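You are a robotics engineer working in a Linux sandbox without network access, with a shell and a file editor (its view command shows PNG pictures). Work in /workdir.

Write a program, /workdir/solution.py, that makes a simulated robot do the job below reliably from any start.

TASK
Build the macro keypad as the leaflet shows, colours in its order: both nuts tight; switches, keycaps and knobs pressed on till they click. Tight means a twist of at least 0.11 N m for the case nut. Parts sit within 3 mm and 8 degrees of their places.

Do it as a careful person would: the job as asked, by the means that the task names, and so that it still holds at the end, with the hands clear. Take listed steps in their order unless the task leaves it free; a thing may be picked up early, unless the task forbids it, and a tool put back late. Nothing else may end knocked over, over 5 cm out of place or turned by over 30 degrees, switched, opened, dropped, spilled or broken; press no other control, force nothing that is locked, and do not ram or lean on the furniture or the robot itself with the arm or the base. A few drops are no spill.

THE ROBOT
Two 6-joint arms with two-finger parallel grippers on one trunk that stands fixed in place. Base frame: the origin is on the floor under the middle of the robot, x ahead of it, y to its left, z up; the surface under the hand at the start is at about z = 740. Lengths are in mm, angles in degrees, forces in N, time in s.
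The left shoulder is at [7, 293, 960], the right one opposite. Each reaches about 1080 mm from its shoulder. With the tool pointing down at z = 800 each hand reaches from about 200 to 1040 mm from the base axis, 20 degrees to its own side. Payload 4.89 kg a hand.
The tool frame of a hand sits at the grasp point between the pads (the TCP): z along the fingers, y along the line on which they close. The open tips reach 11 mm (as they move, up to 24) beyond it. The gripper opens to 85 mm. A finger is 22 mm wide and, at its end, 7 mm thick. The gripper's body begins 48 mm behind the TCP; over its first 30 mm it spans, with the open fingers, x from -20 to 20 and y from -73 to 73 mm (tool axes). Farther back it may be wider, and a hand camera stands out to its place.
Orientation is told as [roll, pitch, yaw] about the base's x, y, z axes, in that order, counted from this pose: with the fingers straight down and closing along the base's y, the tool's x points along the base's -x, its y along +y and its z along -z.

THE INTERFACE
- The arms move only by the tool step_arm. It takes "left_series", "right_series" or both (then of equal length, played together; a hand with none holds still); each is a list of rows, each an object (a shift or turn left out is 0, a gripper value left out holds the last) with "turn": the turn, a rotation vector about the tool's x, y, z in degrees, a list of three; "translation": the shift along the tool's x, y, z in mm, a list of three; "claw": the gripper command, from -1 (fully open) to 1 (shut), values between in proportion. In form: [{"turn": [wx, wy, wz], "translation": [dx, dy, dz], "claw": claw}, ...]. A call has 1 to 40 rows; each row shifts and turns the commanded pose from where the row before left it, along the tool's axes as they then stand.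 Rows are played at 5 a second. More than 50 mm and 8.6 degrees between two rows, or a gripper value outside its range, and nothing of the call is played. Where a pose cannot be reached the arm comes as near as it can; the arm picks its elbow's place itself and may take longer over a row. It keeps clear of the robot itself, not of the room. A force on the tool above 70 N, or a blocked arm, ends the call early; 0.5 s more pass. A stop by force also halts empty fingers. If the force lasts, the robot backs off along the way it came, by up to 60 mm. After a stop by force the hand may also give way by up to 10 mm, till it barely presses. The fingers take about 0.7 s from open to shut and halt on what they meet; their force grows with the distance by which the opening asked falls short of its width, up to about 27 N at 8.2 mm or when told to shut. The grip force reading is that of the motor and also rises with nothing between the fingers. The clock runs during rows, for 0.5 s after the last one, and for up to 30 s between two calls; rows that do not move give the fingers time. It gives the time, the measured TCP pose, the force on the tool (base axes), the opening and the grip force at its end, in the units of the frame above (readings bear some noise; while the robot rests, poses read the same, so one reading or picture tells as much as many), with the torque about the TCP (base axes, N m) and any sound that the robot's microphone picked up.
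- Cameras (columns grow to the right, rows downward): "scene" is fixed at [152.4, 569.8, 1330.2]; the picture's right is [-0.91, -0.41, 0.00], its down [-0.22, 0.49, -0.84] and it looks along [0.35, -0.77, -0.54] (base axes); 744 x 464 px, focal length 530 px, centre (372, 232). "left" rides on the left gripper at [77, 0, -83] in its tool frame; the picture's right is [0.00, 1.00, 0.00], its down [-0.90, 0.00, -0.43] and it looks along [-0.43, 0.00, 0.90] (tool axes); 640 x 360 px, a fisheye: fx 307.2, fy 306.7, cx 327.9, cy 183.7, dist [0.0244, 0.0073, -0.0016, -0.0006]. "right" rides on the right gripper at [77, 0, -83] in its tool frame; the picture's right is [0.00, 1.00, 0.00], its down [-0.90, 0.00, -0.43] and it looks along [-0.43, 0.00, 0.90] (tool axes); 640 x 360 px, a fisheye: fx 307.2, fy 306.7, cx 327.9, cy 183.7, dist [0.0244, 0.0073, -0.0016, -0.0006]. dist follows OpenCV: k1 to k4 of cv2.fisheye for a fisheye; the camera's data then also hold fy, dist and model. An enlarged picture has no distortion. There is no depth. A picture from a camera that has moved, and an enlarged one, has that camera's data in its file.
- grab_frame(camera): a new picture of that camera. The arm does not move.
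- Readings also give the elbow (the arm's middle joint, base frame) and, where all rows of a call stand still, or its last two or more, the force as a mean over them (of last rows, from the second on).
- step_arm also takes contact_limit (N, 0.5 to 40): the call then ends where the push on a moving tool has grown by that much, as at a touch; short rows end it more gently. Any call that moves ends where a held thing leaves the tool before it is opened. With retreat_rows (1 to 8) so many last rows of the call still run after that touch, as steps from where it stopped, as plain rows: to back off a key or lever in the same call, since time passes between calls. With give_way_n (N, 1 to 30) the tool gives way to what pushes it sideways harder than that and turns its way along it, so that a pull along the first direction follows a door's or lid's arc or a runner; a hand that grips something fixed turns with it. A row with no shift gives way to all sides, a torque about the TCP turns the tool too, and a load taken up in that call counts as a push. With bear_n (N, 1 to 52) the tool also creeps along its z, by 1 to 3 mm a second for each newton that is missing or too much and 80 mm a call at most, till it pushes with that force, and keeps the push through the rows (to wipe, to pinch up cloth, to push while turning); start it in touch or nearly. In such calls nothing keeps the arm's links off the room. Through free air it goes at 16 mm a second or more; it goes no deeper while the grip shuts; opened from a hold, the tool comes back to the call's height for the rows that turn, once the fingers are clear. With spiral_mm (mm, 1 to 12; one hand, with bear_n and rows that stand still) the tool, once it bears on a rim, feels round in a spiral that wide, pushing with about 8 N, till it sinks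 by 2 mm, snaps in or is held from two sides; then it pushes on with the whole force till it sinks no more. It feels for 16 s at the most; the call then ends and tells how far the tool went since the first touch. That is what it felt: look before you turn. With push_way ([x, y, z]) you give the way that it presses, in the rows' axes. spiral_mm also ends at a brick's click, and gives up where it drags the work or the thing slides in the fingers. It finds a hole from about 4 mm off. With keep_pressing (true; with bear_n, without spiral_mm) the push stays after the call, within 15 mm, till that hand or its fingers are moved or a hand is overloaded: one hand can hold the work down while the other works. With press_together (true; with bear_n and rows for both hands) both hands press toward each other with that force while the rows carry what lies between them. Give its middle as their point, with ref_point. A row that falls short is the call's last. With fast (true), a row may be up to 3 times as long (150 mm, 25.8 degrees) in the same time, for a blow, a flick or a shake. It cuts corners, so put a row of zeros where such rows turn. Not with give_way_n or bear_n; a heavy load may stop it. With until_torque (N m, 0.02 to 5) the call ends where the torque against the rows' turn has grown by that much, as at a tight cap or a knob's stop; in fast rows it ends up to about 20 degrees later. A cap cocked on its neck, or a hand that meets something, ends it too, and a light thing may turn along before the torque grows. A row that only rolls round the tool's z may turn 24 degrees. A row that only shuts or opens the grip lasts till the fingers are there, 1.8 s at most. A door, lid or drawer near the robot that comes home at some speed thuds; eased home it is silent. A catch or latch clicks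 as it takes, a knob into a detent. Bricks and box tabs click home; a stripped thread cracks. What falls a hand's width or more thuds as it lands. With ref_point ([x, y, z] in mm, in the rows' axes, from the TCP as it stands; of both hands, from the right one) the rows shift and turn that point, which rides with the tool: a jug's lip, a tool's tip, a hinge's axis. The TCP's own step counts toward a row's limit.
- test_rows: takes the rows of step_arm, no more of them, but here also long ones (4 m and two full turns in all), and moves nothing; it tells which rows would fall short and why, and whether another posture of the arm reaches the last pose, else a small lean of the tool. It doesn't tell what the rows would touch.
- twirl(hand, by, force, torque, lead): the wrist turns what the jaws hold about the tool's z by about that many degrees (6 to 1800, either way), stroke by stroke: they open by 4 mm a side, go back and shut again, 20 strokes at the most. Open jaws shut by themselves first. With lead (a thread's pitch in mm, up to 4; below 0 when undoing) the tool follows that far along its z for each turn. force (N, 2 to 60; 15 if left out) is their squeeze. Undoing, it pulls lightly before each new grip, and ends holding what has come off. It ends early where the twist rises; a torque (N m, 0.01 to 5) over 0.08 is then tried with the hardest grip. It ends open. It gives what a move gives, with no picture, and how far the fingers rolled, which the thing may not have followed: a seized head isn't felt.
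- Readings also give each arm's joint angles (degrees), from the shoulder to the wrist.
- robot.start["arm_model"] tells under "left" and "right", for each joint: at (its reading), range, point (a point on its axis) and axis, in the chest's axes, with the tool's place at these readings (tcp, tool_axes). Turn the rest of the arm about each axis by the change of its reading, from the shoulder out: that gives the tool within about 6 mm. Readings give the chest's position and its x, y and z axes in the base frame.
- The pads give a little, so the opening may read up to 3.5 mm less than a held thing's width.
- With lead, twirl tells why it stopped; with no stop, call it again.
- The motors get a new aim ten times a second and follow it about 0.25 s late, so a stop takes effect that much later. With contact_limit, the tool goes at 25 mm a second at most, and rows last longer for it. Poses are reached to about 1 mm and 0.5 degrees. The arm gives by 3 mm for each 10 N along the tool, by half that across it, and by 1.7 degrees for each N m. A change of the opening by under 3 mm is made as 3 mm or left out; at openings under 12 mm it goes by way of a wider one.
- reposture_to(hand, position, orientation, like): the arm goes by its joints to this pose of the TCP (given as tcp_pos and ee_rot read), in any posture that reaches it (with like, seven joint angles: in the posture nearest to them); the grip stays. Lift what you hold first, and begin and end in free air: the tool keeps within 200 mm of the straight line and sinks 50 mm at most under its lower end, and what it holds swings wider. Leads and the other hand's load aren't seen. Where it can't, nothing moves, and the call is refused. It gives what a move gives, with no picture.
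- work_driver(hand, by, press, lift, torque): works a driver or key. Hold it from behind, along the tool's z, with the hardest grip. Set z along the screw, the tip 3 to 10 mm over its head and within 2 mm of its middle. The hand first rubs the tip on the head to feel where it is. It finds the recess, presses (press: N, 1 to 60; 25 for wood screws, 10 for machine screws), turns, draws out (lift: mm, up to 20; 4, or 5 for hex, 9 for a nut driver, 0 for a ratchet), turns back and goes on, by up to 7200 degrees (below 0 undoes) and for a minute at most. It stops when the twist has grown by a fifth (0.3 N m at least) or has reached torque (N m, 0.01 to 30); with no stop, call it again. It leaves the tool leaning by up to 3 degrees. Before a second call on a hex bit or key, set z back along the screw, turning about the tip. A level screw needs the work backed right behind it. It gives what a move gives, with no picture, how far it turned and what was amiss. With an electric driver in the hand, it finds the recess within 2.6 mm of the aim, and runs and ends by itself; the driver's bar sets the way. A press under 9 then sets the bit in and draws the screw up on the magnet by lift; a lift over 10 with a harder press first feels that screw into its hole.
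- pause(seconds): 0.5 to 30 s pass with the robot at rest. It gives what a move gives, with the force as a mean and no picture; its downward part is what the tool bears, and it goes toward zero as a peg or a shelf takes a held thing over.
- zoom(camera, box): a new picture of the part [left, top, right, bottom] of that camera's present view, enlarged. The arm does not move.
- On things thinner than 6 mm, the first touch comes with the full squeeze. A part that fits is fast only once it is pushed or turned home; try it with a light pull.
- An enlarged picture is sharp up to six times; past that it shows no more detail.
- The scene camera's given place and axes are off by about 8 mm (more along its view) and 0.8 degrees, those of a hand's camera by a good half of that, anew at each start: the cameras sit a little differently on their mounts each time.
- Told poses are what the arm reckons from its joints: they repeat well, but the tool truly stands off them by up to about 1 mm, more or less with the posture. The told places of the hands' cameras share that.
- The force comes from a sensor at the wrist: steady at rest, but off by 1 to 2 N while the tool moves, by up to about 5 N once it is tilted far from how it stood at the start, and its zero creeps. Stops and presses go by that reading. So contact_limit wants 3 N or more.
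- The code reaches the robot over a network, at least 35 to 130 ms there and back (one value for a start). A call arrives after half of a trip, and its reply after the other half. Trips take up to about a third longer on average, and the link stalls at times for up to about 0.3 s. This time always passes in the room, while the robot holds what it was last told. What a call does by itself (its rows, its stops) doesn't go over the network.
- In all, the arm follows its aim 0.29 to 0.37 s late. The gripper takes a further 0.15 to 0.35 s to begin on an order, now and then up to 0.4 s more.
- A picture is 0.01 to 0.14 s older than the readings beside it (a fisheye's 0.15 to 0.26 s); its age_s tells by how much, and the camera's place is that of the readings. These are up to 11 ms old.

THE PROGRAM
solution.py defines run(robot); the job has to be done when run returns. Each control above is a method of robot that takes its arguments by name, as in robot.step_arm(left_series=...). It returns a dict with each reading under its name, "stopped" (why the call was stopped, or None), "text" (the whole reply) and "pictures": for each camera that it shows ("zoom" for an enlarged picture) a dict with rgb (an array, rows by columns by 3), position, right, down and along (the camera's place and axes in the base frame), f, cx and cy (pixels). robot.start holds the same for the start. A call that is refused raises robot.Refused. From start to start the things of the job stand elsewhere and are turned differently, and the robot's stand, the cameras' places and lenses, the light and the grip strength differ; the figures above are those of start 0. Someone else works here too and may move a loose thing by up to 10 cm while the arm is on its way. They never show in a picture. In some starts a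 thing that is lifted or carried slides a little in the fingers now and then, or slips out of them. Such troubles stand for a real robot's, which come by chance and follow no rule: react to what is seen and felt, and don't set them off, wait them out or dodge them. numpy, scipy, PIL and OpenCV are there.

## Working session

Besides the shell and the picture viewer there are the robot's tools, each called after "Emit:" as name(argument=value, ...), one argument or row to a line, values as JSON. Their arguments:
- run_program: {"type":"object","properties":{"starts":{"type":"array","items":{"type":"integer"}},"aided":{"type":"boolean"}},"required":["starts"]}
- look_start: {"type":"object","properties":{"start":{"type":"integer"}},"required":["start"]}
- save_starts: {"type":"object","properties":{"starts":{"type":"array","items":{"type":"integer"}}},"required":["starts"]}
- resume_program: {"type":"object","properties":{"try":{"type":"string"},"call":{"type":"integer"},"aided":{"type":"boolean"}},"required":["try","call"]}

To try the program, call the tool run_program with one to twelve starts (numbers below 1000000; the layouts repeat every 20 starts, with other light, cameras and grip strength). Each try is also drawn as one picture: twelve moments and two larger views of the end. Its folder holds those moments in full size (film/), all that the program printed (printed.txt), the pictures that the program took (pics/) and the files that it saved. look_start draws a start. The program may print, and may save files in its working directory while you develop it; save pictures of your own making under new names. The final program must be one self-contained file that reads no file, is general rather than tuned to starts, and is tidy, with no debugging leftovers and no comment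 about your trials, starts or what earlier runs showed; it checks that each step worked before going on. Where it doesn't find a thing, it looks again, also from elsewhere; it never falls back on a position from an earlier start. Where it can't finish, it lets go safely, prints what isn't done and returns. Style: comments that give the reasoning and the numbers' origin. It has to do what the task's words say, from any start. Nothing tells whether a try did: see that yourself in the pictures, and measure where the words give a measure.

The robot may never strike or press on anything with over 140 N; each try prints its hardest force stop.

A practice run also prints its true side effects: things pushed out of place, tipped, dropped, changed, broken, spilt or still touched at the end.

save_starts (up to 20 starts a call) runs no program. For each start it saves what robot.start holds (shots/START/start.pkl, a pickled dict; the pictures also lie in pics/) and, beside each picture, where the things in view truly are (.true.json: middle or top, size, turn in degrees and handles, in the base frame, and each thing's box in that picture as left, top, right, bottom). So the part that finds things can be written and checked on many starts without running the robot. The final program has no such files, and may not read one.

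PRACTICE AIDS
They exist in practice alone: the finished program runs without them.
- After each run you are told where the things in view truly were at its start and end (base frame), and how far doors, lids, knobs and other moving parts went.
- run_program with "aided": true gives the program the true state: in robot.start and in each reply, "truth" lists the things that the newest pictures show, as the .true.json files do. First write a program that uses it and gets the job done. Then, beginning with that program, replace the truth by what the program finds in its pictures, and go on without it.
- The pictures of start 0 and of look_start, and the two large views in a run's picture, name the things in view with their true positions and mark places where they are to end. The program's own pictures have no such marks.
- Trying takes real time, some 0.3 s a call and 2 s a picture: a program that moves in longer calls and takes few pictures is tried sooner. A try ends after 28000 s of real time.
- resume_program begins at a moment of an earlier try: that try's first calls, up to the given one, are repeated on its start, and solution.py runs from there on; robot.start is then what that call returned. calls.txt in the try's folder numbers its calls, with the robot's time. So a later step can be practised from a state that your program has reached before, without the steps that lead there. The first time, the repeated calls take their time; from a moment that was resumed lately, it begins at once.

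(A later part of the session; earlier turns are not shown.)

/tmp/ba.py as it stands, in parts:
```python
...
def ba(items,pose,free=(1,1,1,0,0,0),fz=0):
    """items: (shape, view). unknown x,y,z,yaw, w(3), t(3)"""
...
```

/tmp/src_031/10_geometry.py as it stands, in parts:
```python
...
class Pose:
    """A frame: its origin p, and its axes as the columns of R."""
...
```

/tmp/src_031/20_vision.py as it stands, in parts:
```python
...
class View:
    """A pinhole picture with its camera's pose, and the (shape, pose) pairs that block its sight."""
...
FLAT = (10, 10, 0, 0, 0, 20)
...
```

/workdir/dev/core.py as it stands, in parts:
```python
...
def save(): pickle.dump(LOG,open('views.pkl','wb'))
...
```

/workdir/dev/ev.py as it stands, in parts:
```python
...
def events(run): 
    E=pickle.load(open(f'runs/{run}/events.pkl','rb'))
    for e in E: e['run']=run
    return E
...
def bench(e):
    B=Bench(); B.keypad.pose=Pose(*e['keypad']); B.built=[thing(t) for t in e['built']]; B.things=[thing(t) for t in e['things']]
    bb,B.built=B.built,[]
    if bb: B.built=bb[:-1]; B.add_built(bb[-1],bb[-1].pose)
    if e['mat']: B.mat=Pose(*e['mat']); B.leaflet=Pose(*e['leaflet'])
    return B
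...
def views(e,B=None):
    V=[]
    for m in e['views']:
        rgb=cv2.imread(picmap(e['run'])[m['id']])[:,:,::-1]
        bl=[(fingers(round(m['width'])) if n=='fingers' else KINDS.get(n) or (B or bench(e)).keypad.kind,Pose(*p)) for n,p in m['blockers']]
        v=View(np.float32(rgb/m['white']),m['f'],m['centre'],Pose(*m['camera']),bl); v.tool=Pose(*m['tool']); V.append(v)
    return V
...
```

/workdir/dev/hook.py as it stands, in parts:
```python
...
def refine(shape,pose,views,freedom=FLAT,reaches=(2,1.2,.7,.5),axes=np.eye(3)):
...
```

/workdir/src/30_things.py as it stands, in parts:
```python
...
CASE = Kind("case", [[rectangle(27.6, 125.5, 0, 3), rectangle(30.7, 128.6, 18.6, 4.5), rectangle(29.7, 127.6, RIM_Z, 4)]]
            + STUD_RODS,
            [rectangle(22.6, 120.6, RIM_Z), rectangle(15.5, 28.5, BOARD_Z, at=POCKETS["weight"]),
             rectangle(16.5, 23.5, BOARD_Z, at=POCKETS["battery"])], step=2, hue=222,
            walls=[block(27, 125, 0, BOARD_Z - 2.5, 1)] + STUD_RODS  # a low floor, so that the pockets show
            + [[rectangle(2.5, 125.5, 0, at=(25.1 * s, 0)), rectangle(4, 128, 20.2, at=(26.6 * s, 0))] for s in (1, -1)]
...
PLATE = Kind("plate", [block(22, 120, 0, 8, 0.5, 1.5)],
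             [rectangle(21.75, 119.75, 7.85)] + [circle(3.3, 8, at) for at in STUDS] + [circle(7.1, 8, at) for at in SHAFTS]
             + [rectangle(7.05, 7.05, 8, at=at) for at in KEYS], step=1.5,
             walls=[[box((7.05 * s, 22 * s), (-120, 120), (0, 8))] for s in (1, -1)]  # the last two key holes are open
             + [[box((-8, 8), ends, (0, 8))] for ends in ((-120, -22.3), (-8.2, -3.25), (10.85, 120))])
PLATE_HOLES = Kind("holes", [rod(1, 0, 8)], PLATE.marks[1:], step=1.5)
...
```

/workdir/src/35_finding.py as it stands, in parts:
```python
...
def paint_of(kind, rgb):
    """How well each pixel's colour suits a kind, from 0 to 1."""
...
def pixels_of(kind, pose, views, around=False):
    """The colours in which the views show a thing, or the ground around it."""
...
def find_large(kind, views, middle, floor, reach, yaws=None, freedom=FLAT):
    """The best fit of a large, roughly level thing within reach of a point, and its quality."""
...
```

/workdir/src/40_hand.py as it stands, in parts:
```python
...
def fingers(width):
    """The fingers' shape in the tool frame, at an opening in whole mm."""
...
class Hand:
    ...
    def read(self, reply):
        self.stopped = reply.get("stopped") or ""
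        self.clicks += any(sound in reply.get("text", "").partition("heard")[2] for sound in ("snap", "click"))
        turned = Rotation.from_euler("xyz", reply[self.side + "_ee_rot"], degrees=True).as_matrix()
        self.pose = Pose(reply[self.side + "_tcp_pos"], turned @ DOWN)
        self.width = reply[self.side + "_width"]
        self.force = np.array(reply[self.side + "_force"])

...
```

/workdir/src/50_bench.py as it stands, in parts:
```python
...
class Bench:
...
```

Emit:
run_program(
  starts=[21,31,36,25],
)

```text
start 21: the program ran to its end; ended at 104 s after 89 calls; force stops 0; side effects: none; picture: runs/039_start21/film.png
truly, at the start (base frame, mm): brass weight middle [646.0, 117.0, 753.0], turned -56.0 degrees; battery pack middle [697.0, 309.0, 753.0], turned -45.0 degrees; circuit board middle [676.0, 210.0, 769.0], turned 96.0 degrees; switch plate middle [729.0, 3.0, 752.0], turned -90.0 degrees; case nut middle [647.0, -15.0, 756.0], turned 172.0 degrees; case nut middle [744.0, -232.0, 756.0], turned 95.0 degrees; keypad switch middle [582.0, 231.0, 757.0], turned -11.0 degrees; keypad switch middle [577.0, 276.0, 757.0], turned -101.0 degrees; keypad switch middle [481.0, 235.0, 757.0], turned -109.0 degrees; keypad switch middle [547.0, 189.0, 757.0], turned 118.0 degrees; keypad switch middle [421.0, 228.0, 749.0], turned -112.0 degrees; keypad switch middle [493.0, 288.0, 757.0], turned 14.0 degrees; red blank keycap middle [531.0, -191.0, 754.0], turned 148.0 degrees; orange blank keycap middle [509.0, -241.0, 754.0], turned 89.0 degrees; yellow blank keycap middle [557.0, -149.0, 754.0], turned -72.0 degrees; green blank keycap middle [462.0, -133.0, 751.0], turned -58.0 degrees
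truly, at the end (base frame, mm): brass weight middle [646.0, 117.0, 753.0], turned -56.0 degrees; battery pack middle [697.0, 309.0, 753.0], turned -45.0 degrees; circuit board middle [676.0, 210.0, 769.0], turned 96.0 degrees; switch plate middle [729.0, 3.0, 752.0], turned -90.0 degrees; case nut middle [647.0, -15.0, 756.0], turned 172.0 degrees; case nut middle [744.0, -232.0, 756.0], turned 95.0 degrees; keypad switch middle [582.0, 231.0, 757.0], turned -11.0 degrees; keypad switch middle [577.0, 276.0, 757.0], turned -101.0 degrees; keypad switch middle [481.0, 235.0, 757.0], turned -109.0 degrees; keypad switch middle [547.0, 189.0, 757.0], turned 118.0 degrees; keypad switch middle [421.0, 228.0, 749.0], turned -112.0 degrees; keypad switch middle [493.0, 288.0, 757.0], turned 14.0 degrees; red blank keycap middle [531.0, -191.0, 754.0], turned 148.0 degrees; orange blank keycap middle [509.0, -241.0, 754.0], turned 89.0 degrees; yellow blank keycap middle [557.0, -149.0, 754.0], turned -72.0 degrees; green blank keycap middle [462.0, -133.0, 751.0], turned -58.0 degrees

start 31: the program ran to its end; ended at 103 s after 89 calls; force stops 0; side effects: none; picture: runs/039_start31/film.png
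truly, at the start (base frame, mm): brass weight middle [804.0, 191.0, 753.0], turned -9.0 degrees; battery pack middle [784.0, 320.0, 753.0], turned 180.0 degrees; circuit board middle [848.0, 192.0, 767.0], turned -96.0 degrees; switch plate middle [879.0, 3.0, 752.0], turned -90.0 degrees; case nut middle [822.0, -158.0, 756.0], turned -80.0 degrees; case nut middle [771.0, -319.0, 756.0], turned -101.0 degrees; keypad switch middle [622.0, 119.0, 757.0], turned -99.0 degrees; keypad switch middle [635.0, 300.0, 757.0], turned 137.0 degrees; keypad switch middle [694.0, 199.0, 757.0], turned 28.0 degrees; keypad switch middle [535.0, 114.0, 749.0], turned 51.0 degrees; keypad switch middle [565.0, 180.0, 749.0], turned -75.0 degrees; keypad switch middle [690.0, 251.0, 757.0], turned 29.0 degrees; red blank keycap middle [465.0, -89.0, 746.0], turned 18.0 degrees; orange blank keycap middle [658.0, -239.0, 754.0], turned -93.0 degrees; yellow blank keycap middle [585.0, -203.0, 746.0], turned -169.0 degrees; green blank keycap middle [641.0, -188.0, 754.0], turned 89.0 degrees
truly, at the end (base frame, mm): brass weight middle [804.0, 191.0, 753.0], turned -9.0 degrees; battery pack middle [784.0, 320.0, 753.0], turned 180.0 degrees; circuit board middle [848.0, 192.0, 767.0], turned -96.0 degrees; switch plate middle [879.0, 3.0, 752.0], turned -90.0 degrees; case nut middle [822.0, -158.0, 756.0], turned -80.0 degrees; case nut middle [771.0, -319.0, 756.0], turned -101.0 degrees; keypad switch middle [622.0, 119.0, 757.0], turned -99.0 degrees; keypad switch middle [635.0, 300.0, 757.0], turned 137.0 degrees; keypad switch middle [694.0, 199.0, 757.0], turned 28.0 degrees; keypad switch middle [535.0, 114.0, 749.0], turned 51.0 degrees; keypad switch middle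 [565.0, 180.0, 749.0], turned -75.0 degrees; keypad switch middle [690.0, 251.0, 757.0], turned 29.0 degrees; red blank keycap middle [465.0, -89.0, 746.0], turned 18.0 degrees; orange blank keycap middle [658.0, -239.0, 754.0], turned -93.0 degrees; yellow blank keycap middle [585.0, -203.0, 746.0], turned -169.0 degrees; green blank keycap middle [641.0, -188.0, 754.0], turned 89.0 degrees

start 36: the program ran to its end; ended at 101 s after 80 calls; force stops 0; side effects: none; picture: runs/039_start36/film.png
truly, at the start (base frame, mm): brass weight middle [795.0, 21.0, 753.0], turned 179.0 degrees; battery pack middle [806.0, 160.0, 753.0], turned 71.0 degrees; circuit board middle [801.0, 65.0, 769.0], turned -90.0 degrees; switch plate middle [879.0, -147.0, 752.0], turned -90.0 degrees; case nut middle [929.0, -291.0, 749.0], turned -91.0 degrees; case nut middle [885.0, -412.0, 756.0], turned -114.0 degrees; keypad switch middle [630.0, 109.0, 757.0], turned 49.0 degrees; keypad switch middle [548.0, -64.0, 749.0], turned 141.0 degrees; keypad switch middle [516.0, -14.0, 749.0], turned 28.0 degrees; keypad switch middle [639.0, -54.0, 757.0], turned -52.0 degrees; keypad switch middle [478.0, 22.0, 749.0], turned -172.0 degrees; keypad switch middle [589.0, 187.0, 749.0], turned -166.0 degrees; red blank keycap middle [597.0, -363.0, 746.0], turned -115.0 degrees; orange blank keycap middle [737.0, -382.0, 754.0], turned -27.0 degrees; yellow blank keycap middle [590.0, -416.0, 746.0], turned 84.0 degrees; green blank keycap middle [660.0, -445.0, 754.0], turned 155.0 degrees
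truly, at the end (base frame, mm): brass weight middle [795.0, 21.0, 753.0], turned 179.0 degrees; battery pack middle [806.0, 160.0, 753.0], turned 71.0 degrees; circuit board middle [801.0, 65.0, 769.0], turned -90.0 degrees; switch plate middle [879.0, -147.0, 752.0], turned -90.0 degrees; case nut middle [929.0, -291.0, 749.0], turned -91.0 degrees; case nut middle [885.0, -412.0, 756.0], turned -114.0 degrees; keypad switch middle [630.0, 109.0, 757.0], turned 49.0 degrees; keypad switch middle [548.0, -64.0, 749.0], turned 141.0 degrees; keypad switch middle [516.0, -14.0, 749.0], turned 28.0 degrees; keypad switch middle [639.0, -54.0, 757.0], turned -52.0 degrees; keypad switch middle [478.0, 22.0, 749.0], turned -172.0 degrees; keypad switch middle [589.0, 187.0, 749.0], turned -166.0 degrees; red blank keycap middle [597.0, -363.0, 746.0], turned -115.0 degrees; orange blank keycap middle [737.0, -382.0, 754.0], turned -27.0 degrees; yellow blank keycap middle [590.0, -416.0, 746.0], turned 84.0 degrees; green blank keycap middle [660.0, -445.0, 754.0], turned 155.0 degrees

start 25: the program ran to its end; ended at 108 s after 89 calls; force stops 0; side effects: none; picture: runs/039_start25/film.png
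truly, at the start (base frame, mm): brass weight middle [764.0, 277.0, 753.0], turned -154.0 degrees; battery pack middle [760.0, 393.0, 750.0], turned 91.0 degrees; circuit board middle [735.0, 164.0, 768.0], turned -83.0 degrees; switch plate middle [780.0, 81.0, 752.0], turned -86.0 degrees; case nut middle [675.0, -131.0, 756.0], turned 152.0 degrees; case nut middle [724.0, -256.0, 756.0], turned 85.0 degrees; keypad switch middle [536.0, 379.0, 757.0], turned -7.0 degrees; keypad switch middle [621.0, 231.0, 757.0], turned 174.0 degrees; keypad switch middle [611.0, 332.0, 757.0], turned -120.0 degrees; keypad switch middle [491.0, 325.0, 749.0], turned 50.0 degrees; keypad switch middle [425.0, 171.0, 749.0], turned 29.0 degrees; keypad switch middle [499.0, 148.0, 748.0], turned -152.0 degrees; red blank keycap middle [596.0, -229.0, 754.0], turned 169.0 degrees; orange blank keycap middle [536.0, -211.0, 754.0], turned 4.0 degrees; yellow blank keycap middle [626.0, -147.0, 754.0], turned -103.0 degrees; green blank keycap middle [507.0, -261.0, 746.0], turned -85.0 degrees
truly, at the end (base frame, mm): brass weight middle [764.0, 277.0, 753.0], turned -154.0 degrees; battery pack middle [760.0, 393.0, 750.0], turned 91.0 degrees; circuit board middle [735.0, 164.0, 768.0], turned -83.0 degrees; switch plate middle [780.0, 81.0, 752.0], turned -86.0 degrees; case nut middle [675.0, -131.0, 756.0], turned 152.0 degrees; case nut middle [724.0, -256.0, 756.0], turned 85.0 degrees; keypad switch middle [536.0, 379.0, 757.0], turned -7.0 degrees; keypad switch middle [621.0, 231.0, 757.0], turned 174.0 degrees; keypad switch middle [611.0, 332.0, 757.0], turned -120.0 degrees; keypad switch middle [491.0, 325.0, 749.0], turned 50.0 degrees; keypad switch middle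 [425.0, 171.0, 749.0], turned 29.0 degrees; keypad switch middle [499.0, 148.0, 748.0], turned -152.0 degrees; red blank keycap middle [596.0, -229.0, 754.0], turned 169.0 degrees; orange blank keycap middle [536.0, -211.0, 754.0], turned 4.0 degrees; yellow blank keycap middle [626.0, -147.0, 754.0], turned -103.0 degrees; green blank keycap middle [507.0, -261.0, 746.0], turned -85.0 degrees
```

```bash
cd /workdir; export OMP_NUM_THREADS=1 OPENBLAS_NUM_THREADS=1; cat > /tmp/ba2.py <<'E'
import sys; sys.argv=['x']
exec(open('/tmp/ba.py').read())
def load(s):
    D,c=pickle.load(open(f'runs/039_start{s}/cal.pkl','rb')); V=[]
    for d in D:
        t=Pose(*d['tool']); v=View(np.float32(cv2.imdecode(d['jpg'],1)),d['f'],d['centre'],t*Pose(*d['mount']),[(fingers(round(d['width'])),t)])
        v.tool=t; v.m0=Pose(*d['mount']); v.d=d; V.append(v)
    return V,Pose(*c)
if __name__=='__main__':
  for s in (21,31,36,25):
    V,c=load(s)
    for side in ('left','right'):
        W=[v for v in V if v.d['side']==side]
        p0=refine(CASE,c,W[:8],FLAT,(3,2,1.2))[0]
        def go(tag,W,**k):
            r=ba([(CASE,v) for v in W],p0,**k); print(s,side[0],f'{tag:9s}',len(W),f'q{r[2]:.2f}',r[1],r[0].p,round(r[0].yaw,2),flush=True)
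        go('none',W,free=(0,)*6)
        go('rot',W); go('rot+t+z',W,free=(1,1,1,1,1,1),fz=1)
        go('h180',[v for v in W if v.d['h']==180]); go('h102',[v for v in W if v.d['h']==102])
E
python /tmp/ba2.py
```

```text
21 l none      24 q0.44 [-0. -0.  0. -0.  0.  0.] [558.32  14.39 748.2 ] -179.91
21 l rot       24 q0.49 [-0.03 -0.27  0.01 -0.    0.    0.  ] [558.29  14.45 748.2 ] -179.89
21 l rot+t+z   24 q0.52 [-0.02 -0.08  0.03 -0.43 -0.    0.38] [558.25  14.45 748.53] -179.9
21 l h180      8 q0.49 [-0.03 -0.18 -0.06  0.    0.    0.  ] [558.23  14.08 748.2 ] -179.85
21 l h102      8 q0.52 [ 0.06 -0.37  0.14  0.    0.    0.  ] [558.25  14.47 748.2 ] 179.99
21 r none      24 q0.42 [-0.  0.  0.  0.  0.  0.] [557.82  14.06 748.2 ] 180.0
21 r rot       24 q0.48 [-0.1   0.46 -0.13  0.   -0.    0.  ] [557.9   14.41 748.2 ] -179.89
21 r rot+t+z   24 q0.49 [-0.12  0.12 -0.09  0.33 -0.09  0.27] [557.9   14.44 748.43] -179.95
21 r h180      8 q0.46 [-0.23  0.26 -0.49  0.   -0.    0.  ] [557.98  13.75 748.2 ] -179.47
21 r h102      8 q0.51 [-0.11  0.48 -0.18  0.   -0.    0.  ] [557.91  14.55 748.2 ] -179.86
31 l none      24 q0.46 [-0.  0.  0.  0.  0.  0.] [708.22  -1.05 748.2 ] -0.01
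31 l rot       24 q0.46 [-0.06  0.02 -0.13 -0.    0.    0.  ] [708.19  -1.08 748.2 ] 0.08
31 l rot+t+z   24 q0.56 [-0.08  0.28 -0.05 -0.56 -0.16  0.71] [708.15  -1.15 748.85] 0.05
31 l h180      8 q0.49 [0.02 0.11 0.16 0.   0.   0.  ] [708.12  -0.45 748.2 ] -0.28
31 l h102      8 q0.52 [-0.23 -0.11 -0.33  0.   -0.    0.  ] [708.15  -0.98 748.2 ] 0.32
31 r none      24 q0.46 [-0.  0.  0.  0.  0.  0.] [707.81   0.79 748.2 ] -0.05
31 r rot       24 q0.50 [-0.04  0.22 -0.09  0.    0.    0.  ] [707.9    0.67 748.2 ] 0.08
31 r rot+t+z   24 q0.57 [-0.05  0.22 -0.11 -0.16 -0.    0.49] [707.87   0.47 748.77] 0.11
31 r h180      8 q0.54 [0.18 0.18 0.67 0.   0.   0.  ] [707.91   0.68 748.2 ] -0.66
31 r h102      8 q0.55 [-0.08  0.19 -0.15  0.   -0.    0.  ] [707.98   1.02 748.2 ] 0.15
36 l none      20 q0.46 [-0. -0.  0. -0.  0.  0.] [ 708.63 -147.17  748.2 ] 0.09
36 l rot       20 q0.48 [-0.02  0.07  0.13 -0.   -0.    0.  ] [ 708.64 -147.17  748.2 ] -0.01
36 l rot+t+z   20 q0.61 [ 0.07 -0.23  0.23 -0.16 -0.01  0.58] [ 708.45 -147.01  748.75] -0.15
36 l h180      4 q0.64 [-0.04 -0.11 -0.16 -0.   -0.    0.  ] [ 708.8  -147.15  748.2 ] 0.27
36 l h102      8 q0.51 [ 0.42 -0.16  0.7  -0.    0.    0.  ] [ 708.6  -147.05  748.2 ] -0.51
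36 r none      22 q0.56 [ 0.  0. -0.  0. -0.  0.] [ 708.41 -146.14  748.2 ] -0.04
36 r rot       22 q0.60 [-0.05  0.17 -0.21  0.   -0.    0.  ] [ 708.35 -146.18  748.2 ] 0.13
36 r rot+t+z   22 q0.68 [-0.04  0.09 -0.17 -0.06 -0.07  0.48] [ 708.34 -146.15  748.68] 0.09
36 r h180      8 q0.58 [-0.08  0.14 -0.34  0.   -0.    0.  ] [ 708.29 -146.03  748.2 ] 0.26
36 r h102      8 q0.63 [-0.22  0.17 -0.48  0.   -0.    0.  ] [ 708.35 -146.21  748.2 ] 0.37
25 l none      24 q0.36 [-0. -0.  0. -0.  0. -0.] [600.49  53.55 748.2 ] -0.04
25 l rot       24 q0.40 [-0.02 -0.17  0.12 -0.    0.   -0.  ] [600.45  53.51 748.2 ] -0.12
25 l rot+t+z   24 q0.40 [ 0.03 -0.11  0.11 -0.08  0.1  -0.08] [600.5   53.52 748.1 ] -0.1
25 l h180      8 q0.35 [-0.14 -0.19 -0.54 -0.   -0.   -0.  ] [600.77  53.47 748.2 ] 0.67
25 l h102      8 q0.45 [-0.06 -0.17  0.05 -0.    0.   -0.  ] [600.45  53.53 748.2 ] -0.08
25 r none      24 q0.32 [-0. -0.  0. -0.  0.  0.] [600.04  53.06 748.2 ] 0.19
25 r rot       24 q0.36 [-0.02  0.43 -0.02  0.   -0.    0.  ] [600.17  53.1  748.2 ] 0.18
25 r rot+t+z   24 q0.36 [ 0.01  0.48  0.06 -0.33  0.08  0.23] [600.13  53.08 748.43] 0.18
25 r h180      8 q0.39 [ 0.06  0.33  0.19 -0.    0.    0.  ] [600.44  53.06 748.2 ] -0.12
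25 r h102      8 q0.38 [-0.22  0.41 -0.35  0.   -0.    0.  ] [600.2   53.02 748.2 ] 0.51
```

```bash
cd /workdir; export OMP_NUM_THREADS=1 OPENBLAS_NUM_THREADS=1; sed -n 44,61p src/35_finding.py; sed -i 's/p0=refine(CASE,c,W\[:8\],FLAT,(3,2,1.2))\[0\]/p0=refine(CASE,Pose({21:(558.2,3.7,748.2),31:(708.2,3,748.2),36:(708.5,-146.8,748.2),25:(608.2,53.4,748.2)}[s]),W[:8],FLAT,(2,1.2))[0]/' /tmp/ba2.py; python /tmp/ba2.py
```

```text
    """The best fit of a large, roughly level thing within reach of a point, and its quality."""
    long = kind.radius > 100
    z = floor + (0 if kind is LEAFLET else kind.solids[0][:, 2].max())
    top = Overhead(views, middle, np.add(reach, min(kind.radius, 130)), z, 0.4 if long else 0.7)
    ends = (0, 180) if yaws is None and long else (0,)
    if yaws is None:
        yaws = np.arange(0, 180, 2.5 if long else 6)  # steps of about 3 mm at the thing's ends
    poses = [Pose([*middle[:2], floor], turn(Z * yaw)) for yaw in yaws]
    rough = scan(kind, poses, [top], reach, paint_of(kind, top.rgb))[0][1]
    # Seen from straight above a thing has no sides, so the true views have the last word.
    views = [view for view in views if view.shows(kind.edges(rough, view)[0]).mean() > 0.15]
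    tops = [Overhead([view], rough.p, kind.radius + 15, z, 0.7) for view in views]
    fits = [(rough, 0.0)]
    for end in ends if views else ():
        poses = [rough * Pose(R=turn(Z * (end + step * 120 / kind.radius))) for step in (-1, 0, 1)]
        fits.append(refine(kind, scan(kind, poses, tops, 12)[0][1], views, freedom, (3, 2, 1.5, 1)))
    return max(fits, key=lambda fit: fit[1])

21 l none      24 q0.52 [-0. -0.  0. -0.  0. -0.] [558.34   3.51 748.2 ] 0.09
21 l rot       24 q0.63 [-0.03 -0.26  0.01 -0.    0.   -0.  ] [558.3   3.4 748.2] 0.11
21 l rot+t+z   24 q0.65 [-0.   -0.13  0.02 -0.28  0.02 -0.02] [558.28   3.42 748.16] 0.1
21 l h180      8 q0.65 [ 0.05 -0.25  0.25  0.    0.    0.  ] [558.3    3.43 748.2 ] -0.13
21 l h102      8 q0.69 [ 0.31 -0.36  0.49 -0.    0.    0.  ] [558.18   3.48 748.2 ] -0.34
21 r none      24 q0.50 [-0.  0.  0.  0.  0.  0.] [557.83   3.52 748.2 ] -0.03
21 r rot       24 q0.64 [-0.07  0.54 -0.1  -0.   -0.    0.  ] [557.89   3.35 748.2 ] 0.08
21 r rot+t+z   24 q0.64 [-0.09  0.57 -0.07 -0.09 -0.06  0.12] [557.89   3.32 748.24] 0.05
21 r h180      8 q0.66 [0.02 0.54 0.29 0.   0.   0.  ] [557.84   3.35 748.2 ] -0.29
21 r h102      8 q0.68 [0.04 0.55 0.04 0.   0.   0.  ] [557.87   3.36 748.2 ] -0.08
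31 l none      24 q0.51 [ 0.  0. -0.  0. -0.  0.] [708.23   3.04 748.2 ] -0.0
31 l rot       24 q0.54 [0.1  0.14 0.25 0.   0.   0.  ] [708.34   2.8  748.2 ] -0.26
31 l rot+t+z   24 q0.62 [-0.08  0.21 -0.07 -0.41 -0.12  0.6 ] [708.16   3.   748.73] 0.07
31 l h180      8 q0.58 [0.1  0.15 0.25 0.   0.   0.  ] [708.21   2.82 748.2 ] -0.31
31 l h102      8 q0.58 [-0.03 -0.12 -0.07  0.   -0.    0.  ] [708.15   3.   748.2 ] 0.06
31 r none      24 q0.50 [-0.  0.  0.  0.  0.  0.] [707.82   3.15 748.2 ] -0.07
31 r rot       24 q0.60 [-0.02  0.31 -0.05  0.    0.    0.  ] [707.86   3.07 748.2 ] 0.05
31 r rot+t+z   24 q0.65 [-0.05  0.23 -0.1  -0.14  0.    0.43] [707.86   3.06 748.71] 0.1
31 r h180      8 q0.59 [ 0.16  0.24  0.58 -0.    0.    0.  ] [707.91   3.13 748.2 ] -0.56
31 r h102      8 q0.65 [-0.03  0.24 -0.06 -0.   -0.    0.  ] [707.98   3.03 748.2 ] 0.06
36 l none      20 q0.45 [-0.  0. -0.  0. -0.  0.] [ 708.53 -147.18  748.2 ] 0.03
36 l rot       20 q0.47 [-0.01  0.05  0.28 -0.   -0.    0.  ] [ 708.55 -147.2   748.2 ] -0.18
36 l rot+t+z   20 q0.61 [ 0.06 -0.23  0.23 -0.16 -0.01  0.6 ] [ 708.45 -147.02  748.77] -0.14
36 l h180      4 q0.64 [-0.   -0.1  -0.03 -0.   -0.    0.  ] [ 708.81 -147.16  748.2 ] 0.14
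36 l h102      8 q0.50 [-0.22 -0.22 -0.04 -0.   -0.    0.  ] [ 708.48 -147.18  748.2 ] 0.13
36 r none      22 q0.56 [ 0.  0. -0.  0. -0.  0.] [ 708.41 -146.13  748.2 ] -0.04
36 r rot       22 q0.60 [-0.05  0.17 -0.22  0.   -0.    0.  ] [ 708.35 -146.18  748.2 ] 0.14
36 r rot+t+z   22 q0.68 [-0.04  0.09 -0.17 -0.06 -0.07  0.48] [ 708.34 -146.15  748.68] 0.09
36 r h180      8 q0.58 [-0.08  0.15 -0.34  0.   -0.    0.  ] [ 708.28 -146.06  748.2 ] 0.26
36 r h102      8 q0.64 [-0.23  0.16 -0.49  0.   -0.    0.  ] [ 708.35 -146.21  748.2 ] 0.37
25 l none      24 q0.52 [-0. -0.  0. -0.  0. -0.] [608.26  53.56 748.2 ] -0.04
25 l rot       24 q0.63 [-0.03 -0.28  0.08 -0.    0.    0.  ] [608.28  53.51 748.2 ] -0.07
25 l rot+t+z   24 q0.66 [-0.03 -0.12  0.04 -0.37  0.03  0.1 ] [608.26  53.48 748.32] -0.02
25 l h180      8 q0.64 [ 0.08 -0.25  0.46 -0.    0.    0.  ] [608.29  53.44 748.2 ] -0.44
25 l h102      8 q0.69 [ 0.13 -0.39  0.29 -0.    0.    0.  ] [608.23  53.47 748.2 ] -0.29
25 r none      24 q0.51 [-0.  0.  0.  0.  0.  0.] [607.78  53.1  748.2 ] -0.02
25 r rot       24 q0.58 [ 0.01  0.35  0.02 -0.    0.    0.  ] [607.81  53.09 748.2 ] 0.01
25 r rot+t+z   24 q0.66 [ 0.03  0.42 -0.03 -0.4   0.05  0.47] [607.8   53.1  748.66] 0.05
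25 r h180      8 q0.58 [-0.03  0.36 -0.18  0.   -0.    0.  ] [607.78  53.14 748.2 ] 0.19
25 r h102      8 q0.61 [-0.15  0.14 -0.21  0.   -0.    0.  ] [607.91  53.23 748.2 ] 0.19
```

```bash
cd /workdir; export OMP_NUM_THREADS=1 OPENBLAS_NUM_THREADS=1; cat > /tmp/ba3.py <<'E'
__name__='x'
exec(open('/tmp/ba2.py').read())
for s in (21,31,36,25):
    V,c=load(s)
    for side in ('left','right'):
        W=[v for v in V if v.d['side']==side]
        p0=refine(CASE,Pose({21:(558.2,3.7,748.2),31:(708.2,3,748.2),36:(708.5,-146.8,748.2),25:(608.2,53.4,748.2)}[s]),W[:8],FLAT,(2,1.2))[0]
        out=[]
        for h in (180,102,72):
            r=ba([(CASE,v) for v in W if v.d['h']==h],p0,free=(.15,1,.15,0,0,0),fz=3); out.append(f'h{h} q{r[2]:.2f} wy {r[1][1]:5.2f} dz {r[0].p[2]-748.2:5.2f}')
        r=ba([(CASE,v) for v in W],p0,free=(1,1,1,0,0,0),fz=3); out.append(f'all q{r[2]:.2f} {r[1][:3]} dz {r[0].p[2]-748.2:5.2f}')
        print(s,side[0],' | '.join(out),flush=True)
E
python /tmp/ba3.py
```

```text
21 l h180 q0.67 wy -0.26 dz  1.10 | h102 q0.68 wy -0.32 dz -0.24 | h72 q0.63 wy -0.23 dz -0.42 | all q0.64 [-0.   -0.25  0.05] dz -0.21
21 r h180 q0.68 wy  0.51 dz  0.58 | h102 q0.68 wy  0.55 dz  0.08 | h72 q0.63 wy  0.40 dz -0.11 | all q0.64 [-0.07  0.53 -0.1 ] dz  0.10
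31 l h180 q0.67 wy  0.06 dz  1.73 | h102 q0.69 wy -0.13 dz  1.26 | h72 q0.65 wy  0.10 dz  0.72 | all q0.61 [-0.01  0.02 -0.03] dz  0.90
31 r h180 q0.70 wy  0.15 dz  1.48 | h102 q0.72 wy  0.15 dz  0.90 | h72 q0.64 wy  0.15 dz  0.62 | all q0.65 [-0.05  0.17 -0.11] dz  0.92
36 l h180 q0.65 wy -0.25 dz  1.00 | h102 q0.65 wy -0.42 dz  1.15 | h72 q0.61 wy -0.29 dz  1.23 | all q0.62 [ 0.06 -0.31  0.24] dz  1.10
36 r h180 q0.71 wy  0.03 dz  1.52 | h102 q0.69 wy  0.07 dz  1.04 | h72 q0.67 wy -0.07 dz  0.88 | all q0.67 [-0.02  0.06 -0.19] dz  1.00
25 l h180 q0.68 wy -0.32 dz  1.07 | h102 q0.72 wy -0.42 dz  0.53 | h72 q0.59 wy -0.25 dz -0.15 | all q0.64 [-0.05 -0.33  0.05] dz  0.59
25 r h180 q0.68 wy  0.22 dz  1.45 | h102 q0.68 wy  0.06 dz  0.96 | h72 q0.64 wy  0.05 dz  0.76 | all q0.64 [ 0.01  0.26 -0.01] dz  0.70
```

```bash
cd /workdir; export OMP_NUM_THREADS=1 OPENBLAS_NUM_THREADS=1; sed -n 1,42p src/35_finding.py; sed -n 146,262p src/35_finding.py; python dev/ev.py 300 038_21:343,302,438; python -c "
from PIL import Image
a=Image.open('/tmp/m.png'); b=Image.open('runs/038_start21/map0298.jpg').rotate(90,expand=True).resize((833,600))
c=Image.new('RGB',(max(a.width,833),a.height+600)); c.paste(a,(0,0)); c.paste(b,(0,a.height)); c.save('/tmp/m.png')"
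```

```text
# ---------------------------------------------------------------------------------------------
# Finding and telling apart the things in pictures.
# ---------------------------------------------------------------------------------------------

def hsv(rgb):
    """Hue in degrees, saturation from 0 to 1 and brightness of each pixel."""
    pixels = cv2.cvtColor(np.float32(rgb).reshape(1, -1, 3), cv2.COLOR_RGB2HSV)
    return np.moveaxis(pixels.reshape(np.shape(rgb)), -1, 0)


def coloured(rgb, least):
    """Pixels with at least that saturation.

    The warm light turns shadows brown, and the white balance turns glare pale blue: neither counts.
    """
    hue, saturation, value = hsv(rgb)
    brown = (np.abs(wrap(hue - 28)) < 25) & (saturation < 0.55) & (saturation * value < 40)
    return (saturation > least) & ~brown & (value * (1 - saturation) < 200)


def paint_of(kind, rgb):
    """How well each pixel's colour suits a kind, from 0 to 1."""
    if kind is PLATE:  # it mirrors any shade of grey, but has nearly the same edges as the green board in the blue case
        return 1 - paint_of(BOARD, rgb) - paint_of(CASE, rgb)
    if kind.hue is None:
        return None
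    hue, _, value = hsv(rgb)
    match = np.exp(-(wrap(hue - kind.hue) / 22) ** 2) * coloured(rgb, 0.14)
    return np.maximum(match, value > 225) if kind is WEIGHT else match  # polished brass may glare white


def pixels_of(kind, pose, views, around=False):
    """The colours in which the views show a thing, or the ground around it."""
    colours = [np.zeros((1, 3))]
    for view in views:
        mask = view.cover(kind, pose, 7) & ~view.cover(kind, pose, 2) if around else view.cover(kind, pose, -1)
        for shape, place in view.blockers if mask.any() else ():
            mask &= ~view.cover(shape, place)
        colours.append(view.rgb[mask])
    return np.vstack(colours)


def small_spots(top):
    """Where edges close round something of about 18 mm across, the clearest first."""
    y, x = np.mgrid[-16:17, -16:17] / top.px
    r = np.hypot(x, y) + 1e-9
    ring = np.exp(-((r - 9) / 3.5) ** 2)
    ring /= ring.sum() * r ** 2
    score = (cv2.filter2D(top.grain[..., 0], -1, ring * (x * x - y * y))
             + cv2.filter2D(top.grain[..., 1], -1, ring * 2 * x * y))
    # A whole outline scores 0.4 to 0.9, a dark one on the dark bench 0.3, and a straight edge 0.2.
    rows, columns = np.nonzero((score > 0.25) & (score == cv2.dilate(score, np.ones((25, 25)))) & top.clear)
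    order = np.argsort(-score[rows, columns])
    return top.ground(np.c_[columns, rows][order], top.z)


def likely_kinds(top, spot):
    """The small kinds that the colours at a spot allow, each with a bonus for its score."""
    rows, columns = np.indices(top.clear.shape)
    u, v = top.project(spot)
    distance = np.where(top.clear, np.hypot(columns - u, rows - v) / top.px, 99)
    inner, outer = distance < 6.5, (distance > 14) & (distance < 22)
    if inner.sum() < 20 or outer.sum() < 20:
        return {}
    hue, saturation, value = hsv(top.rgb)
    around = np.median(value[outer])
    vivid = (saturation > 0.3) & (value > 0.3 * around)
    darkest, middle, brightest = np.percentile(value[inner], [5, 50, 95])
    red = (vivid & (np.abs(wrap(hue)) < 14))[distance < 10].mean()
    if 0.008 < red < 0.4:  # the red stem is a small part of a switch
        return {SWITCH: 0.2}
    if middle < 0.4 * around:
        return {KNOB: 0, SWITCH: -0.2}
    if middle < 0.8 * around and darkest < 0.25 * around and vivid[inner].mean() < 0.3:  # a knob's flat end shines
        return {KNOB: -0.1, NUT: 0, SWITCH: -0.2}
    even = 0.5 * (darkest / brightest - 0.55)  # a cap is of one shade; a nut has a bore and gleams
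    if vivid[inner].mean() < 0.6:
        dull = 0.3 * (middle < 1.03 * np.percentile(value[outer], 80))  # the white cap outshines the mat
        return {CAP: even - dull, NUT: -even, SWITCH: -0.2 - even}
    return {CAP: even, NUT: -even} if 20 < np.median(hue[inner]) < 65 else {CAP: 0.1}


def colour_name(rgb):
    if not coloured(rgb, 0.25):
        return "white"
    return min((name for name in CAP_HUES if name != "white"), key=lambda name: abs(wrap(hsv(rgb)[0] - CAP_HUES[name])))


def cap_colour(pose, views):
    """As it shows in the best light, for the hand's shadow falls on it in some views."""
    return colour_name(max((np.median(pixels_of(CAP, pose, [view]), axis=0) for view in views), key=sum))


def leaflet_colours(leaflet, view):
    """The caps' colours in the leaflet's picture "from above", from the end without knobs.

    It is at the sheet's lower right, with the knobs 22 mm apart and the keys 13.8 mm apart.
    """
    up, right = np.mgrid[30:61, 0:181]
    sheet = leaflet(np.stack([0.5 * up, -right, 0.866 * up], -1))
    picture = cv2.blur(sample(view.rgb, view.project(sheet)), (7, 7))
    value = picture.max(2)
    column, row = cv2.minMaxLoc(value[5:-5, 118:148] + value[5:-5, 140:170])[2]  # where both knobs are black
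    return [colour_name(picture[5 + row, round(118 + column - 91.5 + 13.8 * k)]) for k in range(6)]


def lying_poses(kind, spot, floor):
    """For each way in which a small part can lie flat: its poses, ten degrees of turn apart."""
    for tilt in kind.tilts:
        period = kind.period if tilt in (0, 180) else 360
        yield [kind.resting(turn(Z * yaw) @ turn(Y * tilt), spot, floor) for yaw in range(0, period or 1, 10)]


def leaning_poses(kind, spot, floors):
    """For each of a few slants: the poses of a small part that leans on something."""
    floors = floors if len(floors) > 2 else [min(floors)]  # at the mat's edge its foot is on the table
    for tilt in (22, 45, 65, 120, 140, 160):
        yield [kind.resting(turn(Z * way) @ turn(Y * tilt) @ turn(Z * spin), spot, floor)
               for way in range(0, 360, 30) for spin in range(0, kind.period or 1, 22) for floor in floors]


def switch_colours_met(pose, views):
    """How well a switch's black, white and red are met, up to 1. Its edges alone are ambiguous."""
    scores = []
    for view in views:
        eye = pose.inverse()(view.camera.p)
        drawn = np.zeros(view.rgb.shape, np.uint8)
        for solid, colour in sorted(zip(SWITCH.solids, SWITCH_COLOURS), key=lambda pair: -abs(pair[0][:, 2].mean() - eye[2])):
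            cv2.fillConvexPoly(drawn, view.outline(pose(solid)), colour)
        a, b = (np.append(np.sqrt(np.float32(image[drawn[..., 0] > 0])), 0) for image in (drawn, view.rgb))
        scores.append(unit(a - a.mean()) @ unit(b - b.mean()))
    return np.mean(scores)


def knob_end_missed(pose, views):
    """How far the views speak against the end that a knob turns to them, up to 1.

    Black as it is, its bore is 3 to 10 times darker than the face around it, while the dome gleams.
    """
    doubts = []
    for view in views:
        dome = unit(pose.inverse()(view.camera.p))[2]
        rings = (pose(np.vstack([circle(r, 16 * (dome > 0)) for r in radii])) for radii in ((5.5, 7), (1.5, 2.7)))
        face, bore = (np.percentile(sample(view.rgb, view.project(ring)[:, None]).mean(2), 25) + 1 for ring in rings)
        doubts.append(dome ** 3 * np.clip(np.log(face / bore / 1.8), -1, 1))
    return max(0, np.mean(doubts))


def fit_small(kind, views, spot, floors, closely=False):
    """How a small part lies at a spot, and a score (1.2 to 1.8 if it is there).

    Only close views from two sides can show that it leans.
    """
    def fit(start, freedom, reaches):
        pose, quality = refine(kind, start, views, freedom, reaches)
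        if kind is SWITCH:
            quality += switch_colours_met(pose, views) - 0.7
        elif kind is KNOB:
            quality -= 0.5 * knob_end_missed(pose, views)
```

View /tmp/m.png

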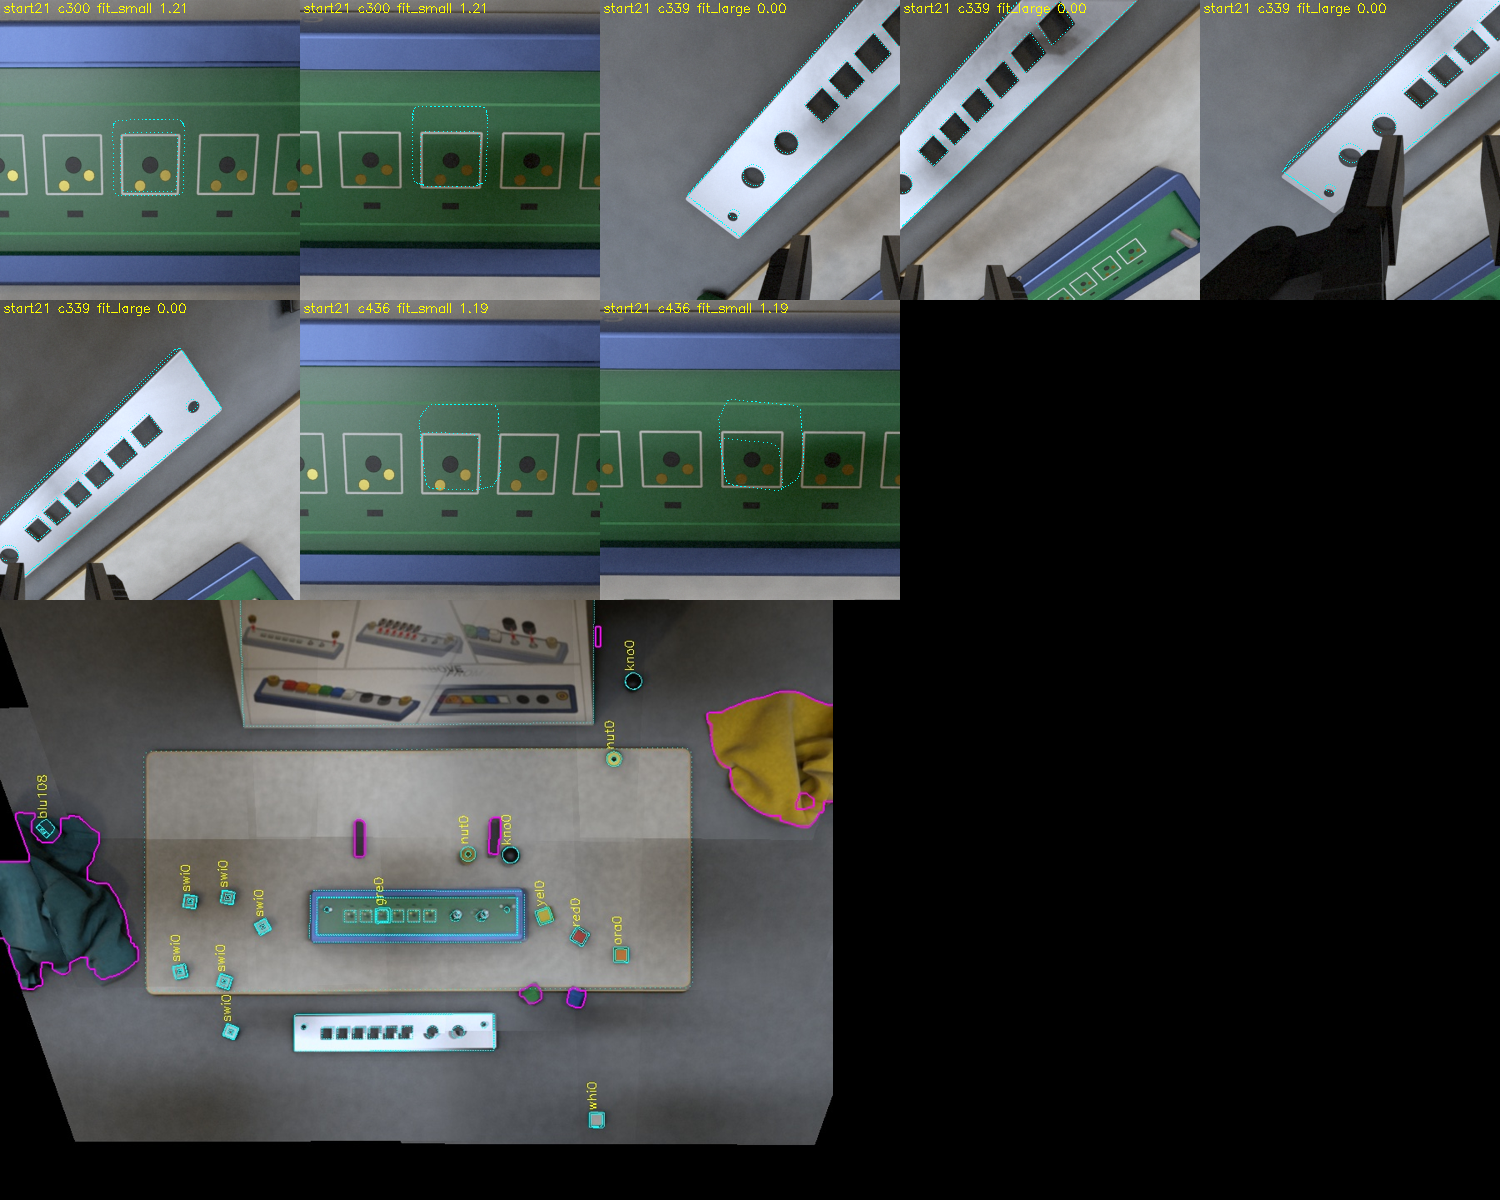

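```bash
cd /workdir; export OMP_NUM_THREADS=1 OPENBLAS_NUM_THREADS=1; sed -n 262,283p src/35_finding.py; cat > /tmp/t9.py <<'E'
import sys; A=sys.argv[1:]; sys.argv=['x']; exec(open('dev/ev.py').read())
np.set_printoptions(precision=1,suppress=True,linewidth=200)
_so=Bench.share_out
def so(s,G):
    _so(s,G); used={id(t) for t in s.things}
    for g in G:
        if g:
            k,(sc,t)=max(g.items(),key=lambda kv:kv[1][0]); u=[(n,round(v[0],2)) for n,v in g.items() if id(v[1]) in used]
            if sc>.7 and (not u or u[0][1]<1.3): print('    ',k,round(sc,2),t.middle,round(t.pose.tilt),u)
Bench.share_out=so
for a in A:
    r,c=a.split(':'); run=r.replace('_','_start')
    for e in events(run):
        if e['tag']=='survey' and str(e['views'][-1]['id']) in c.split(','):
            print(r,e['views'][-1]['id']); B=bench(e); B.read(views(e),e['middle']); print('   missing',B.missing)
E
python /tmp/t9.py 038_21:298,36; cat > /tmp/q.py <<'E'
import sys; sys.argv=['x']; exec(open('dev/ev.py').read())
for e in events('038_start21'):
    if e['tag']=='fit_large' and e['views'][-1]['id'] in (343,331,187):
        V=views(e); 
        for z in (740.2,748.2):
            p,q=refine(PLATE,find_large(PLATE,V,Pose(*e['start'])(PLATE.middle),z,15)[0],V,FLAT,(3,2,1.2,.7,.5))
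            print(e['views'][-1]['id'],z,p.p,round(q,2),'paint',paint_of(PLATE,pixels_of(PLATE,p,V)).mean(),'holes',refine(PLATE_HOLES, p, V, (0.5, 0.5, 0, 0, 0, 0.2), (1,))[1])
E
python /tmp/q.py; grep -n "no switch" -B3 -A3 runs/038_start25/log.txt | sed 's/  */ /g' | cut -c1-200
```

```text
            quality -= 0.5 * knob_end_missed(pose, views)
        return pose, scan(kind, [pose], tops, 0)[0][0] + quality

    tops = [Overhead([view], spot, 30, spot[2], 2.0 if closely else 1.5) for view in views]
    reaches = (1.5, 1, 0.7, 0.5) if closely else (1.5, 1)
    fits = [fit(scan(kind, poses, tops, 7)[0][1], FLAT, reaches)
            for floor in floors for poses in lying_poses(kind, spot, floor)]
    fits = [(pose, score - 0.06 * (pose.tilt > 1)) for pose, score in fits]  # most parts stand upright
    if closely:
        rough = [scan(kind, poses, tops, 6)[0] for poses in leaning_poses(kind, spot, floors)]
        for start, _ in sorted(fits, key=lambda fit: -fit[1])[:2] + [(pose, 0) for _, pose in rough]:
            pose, score = fit(start, FREE, (3, 2) + reaches)
            foot = pose(kind.points)[:, 2].min()
            floor = min(floors, key=lambda z: abs(z - foot))
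            flat = min(kind.tilts, key=lambda tilt: abs(tilt - pose.tilt))
            if abs(flat - pose.tilt) < 9 and abs(foot - floor) < 3:  # within what two views can tell
                R = turn(unit(np.cross(Z, pose.R[:, 2])) * (flat - pose.tilt)) @ pose.R
                pose = refine(kind, kind.resting(R, pose(kind.middle), floor), views, FLAT, reaches)[0]
            # More freedom always fits better, and a part rarely floats.
            fits.append((pose, score - 0.12 - min(0.2, 0.03 * max(0, abs(foot - floor) - 1.5))))
    return max(fits, key=lambda fit: fit[1])
038_21 36
     blue cap 0.73 [572.4 103.8 772.2] 108 []
     nut 1.26 [650.  -15.2 756.2] 0 [('nut', np.float64(1.26))]
     red cap 1.28 [ 531.  -190.3  754.2] 0 [('red cap', 1.28)]
     yellow cap 1.18 [ 559.1 -149.2  754.2] 0 [('yellow cap', np.float64(1.18))]
     blue cap 1.19 [ 462.4 -186.3  746.2] 180 [('blue cap', 1.19)]
     green cap 0.91 [ 462.8 -132.9  746.2] 0 [('green cap', 0.91)]
     yellow cap 0.85 [ 689.9 -478.4  748.8] 108 []
     white cap 1.02 [484.  324.  756.8] 108 []
     nut 0.73 [ 695.  -485.1  749.1] 90 []
     white cap 0.74 [ 481.7 -313.8  754.2] 0 []
     blue cap 0.88 [484.  493.8 748.8] 108 []
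   missing []
038_21 298
     green cap 0.99 [559.2  65.2 759.4] 0 []
     green cap 1.0 [559.1  45.9 759.4] 0 [('green cap', 1.0)]
     green cap 0.86 [557.3  25.4 772.6] 90 []
     green cap 0.9 [557.4   6.6 774.2] 90 []
     green cap 0.86 [559.9  82.9 769.6] 0 []
     green cap 0.86 [559.1 -11.6 759.4] 0 []
     nut 0.72 [561.4 -41.2 761.4] 180 []
     nut 1.24 [633.2 -56.5 756.2] 0 [('nut', np.float64(1.24))]
     knob 1.13 [ 632.2 -107.5  757.6] 0 [('knob', 1.13)]
     yellow cap 1.22 [ 558.8 -147.9  754.2] 0 [('yellow cap', np.float64(1.22))]
     blue cap 0.86 [ 457.7 -183.9  746.2] 0 []
     green cap 0.85 [ 466.6 -131.2  749.2] 90 []
     switch 0.72 [662.3  69.  756.4] 80 []
     white cap 0.93 [472.7 316.8 757.2] 90 []
     white cap 0.78 [ 489.9 -317.   756.8] 108 []
     yellow cap 0.98 [ 789.2 -353.7  748.8] 108 []
     blue cap 0.76 [624.3 422.8 748.8] 108 []
     blue cap 0.99 [664.6 450.1 748.8] 108 [('blue cap', 0.99)]
   missing []
187 740.2 [696.3   73.25 740.2 ] 0.36 paint 0.9972144 holes 0.5072506736405261
187 748.2 [696.24  73.12 748.2 ] 0.55 paint 0.99718684 holes 0.6767211524131278
331 740.2 [419.41  33.24 740.2 ] 0.49 paint 0.93654144 holes 0.6827181934079272
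331 748.2 [420.23  26.79 748.2 ] 0.3 paint 0.937995 holes 0.32023064689911146
343 740.2 [420.03  49.96 740.2 ] 0.53 paint 0.4854544 holes 0.7821895525355095
343 748.2 [417.95  51.17 748.2 ] 0.38 paint 0.50343657 holes 0.2850301348198119
198- 956 c344 seat_error switch q0.87 d [-0.02 -0.05 0.29] rot [0.25 0.12 0.07]
199- 959 c346 keypad q0.56 d [-0.32 -0.14] [608.9 52.4 748.2] y0.6 t0.0
200- 959 c346 TAKE switch
201: 959 c346 TROUBLE no switch is to be seen
202- 980 c368 survey [610.5 52. 748.2] y0.6 t0.0 {'kno': 2, 'yel': 1, 'blu': 1, 'ora': 1, 'whi': 1, 'red': 1, 'gre': 1}
203- 1017 c371 keypad q0.59 d [-1.59 0.58] [608.9 52.6 748.2] y0.6 t0.0
204- 1017 c371 stray switch ['switch'] 0.51 [ 2. 70. 33.] 0
205- 1017 c371 TAKE switch
206: 1017 c371 TROUBLE no switch is to be seen
207- 1038 c393 survey [608.8 52.4 748.2] y0.9 t0.0 {'kno': 2, 'yel': 1, 'red': 1, 'blu': 1, 'ora': 1, 'gre': 1, 'whi': 1, 'swi': 1}
208- 1038 c393 TAKE switch
209- 1072 c397 fit switch [506.6 152.1 746.8] y-151.5 t80.0 s1.54 d [ 0.29 -0.83 0. ] 3.5s
```

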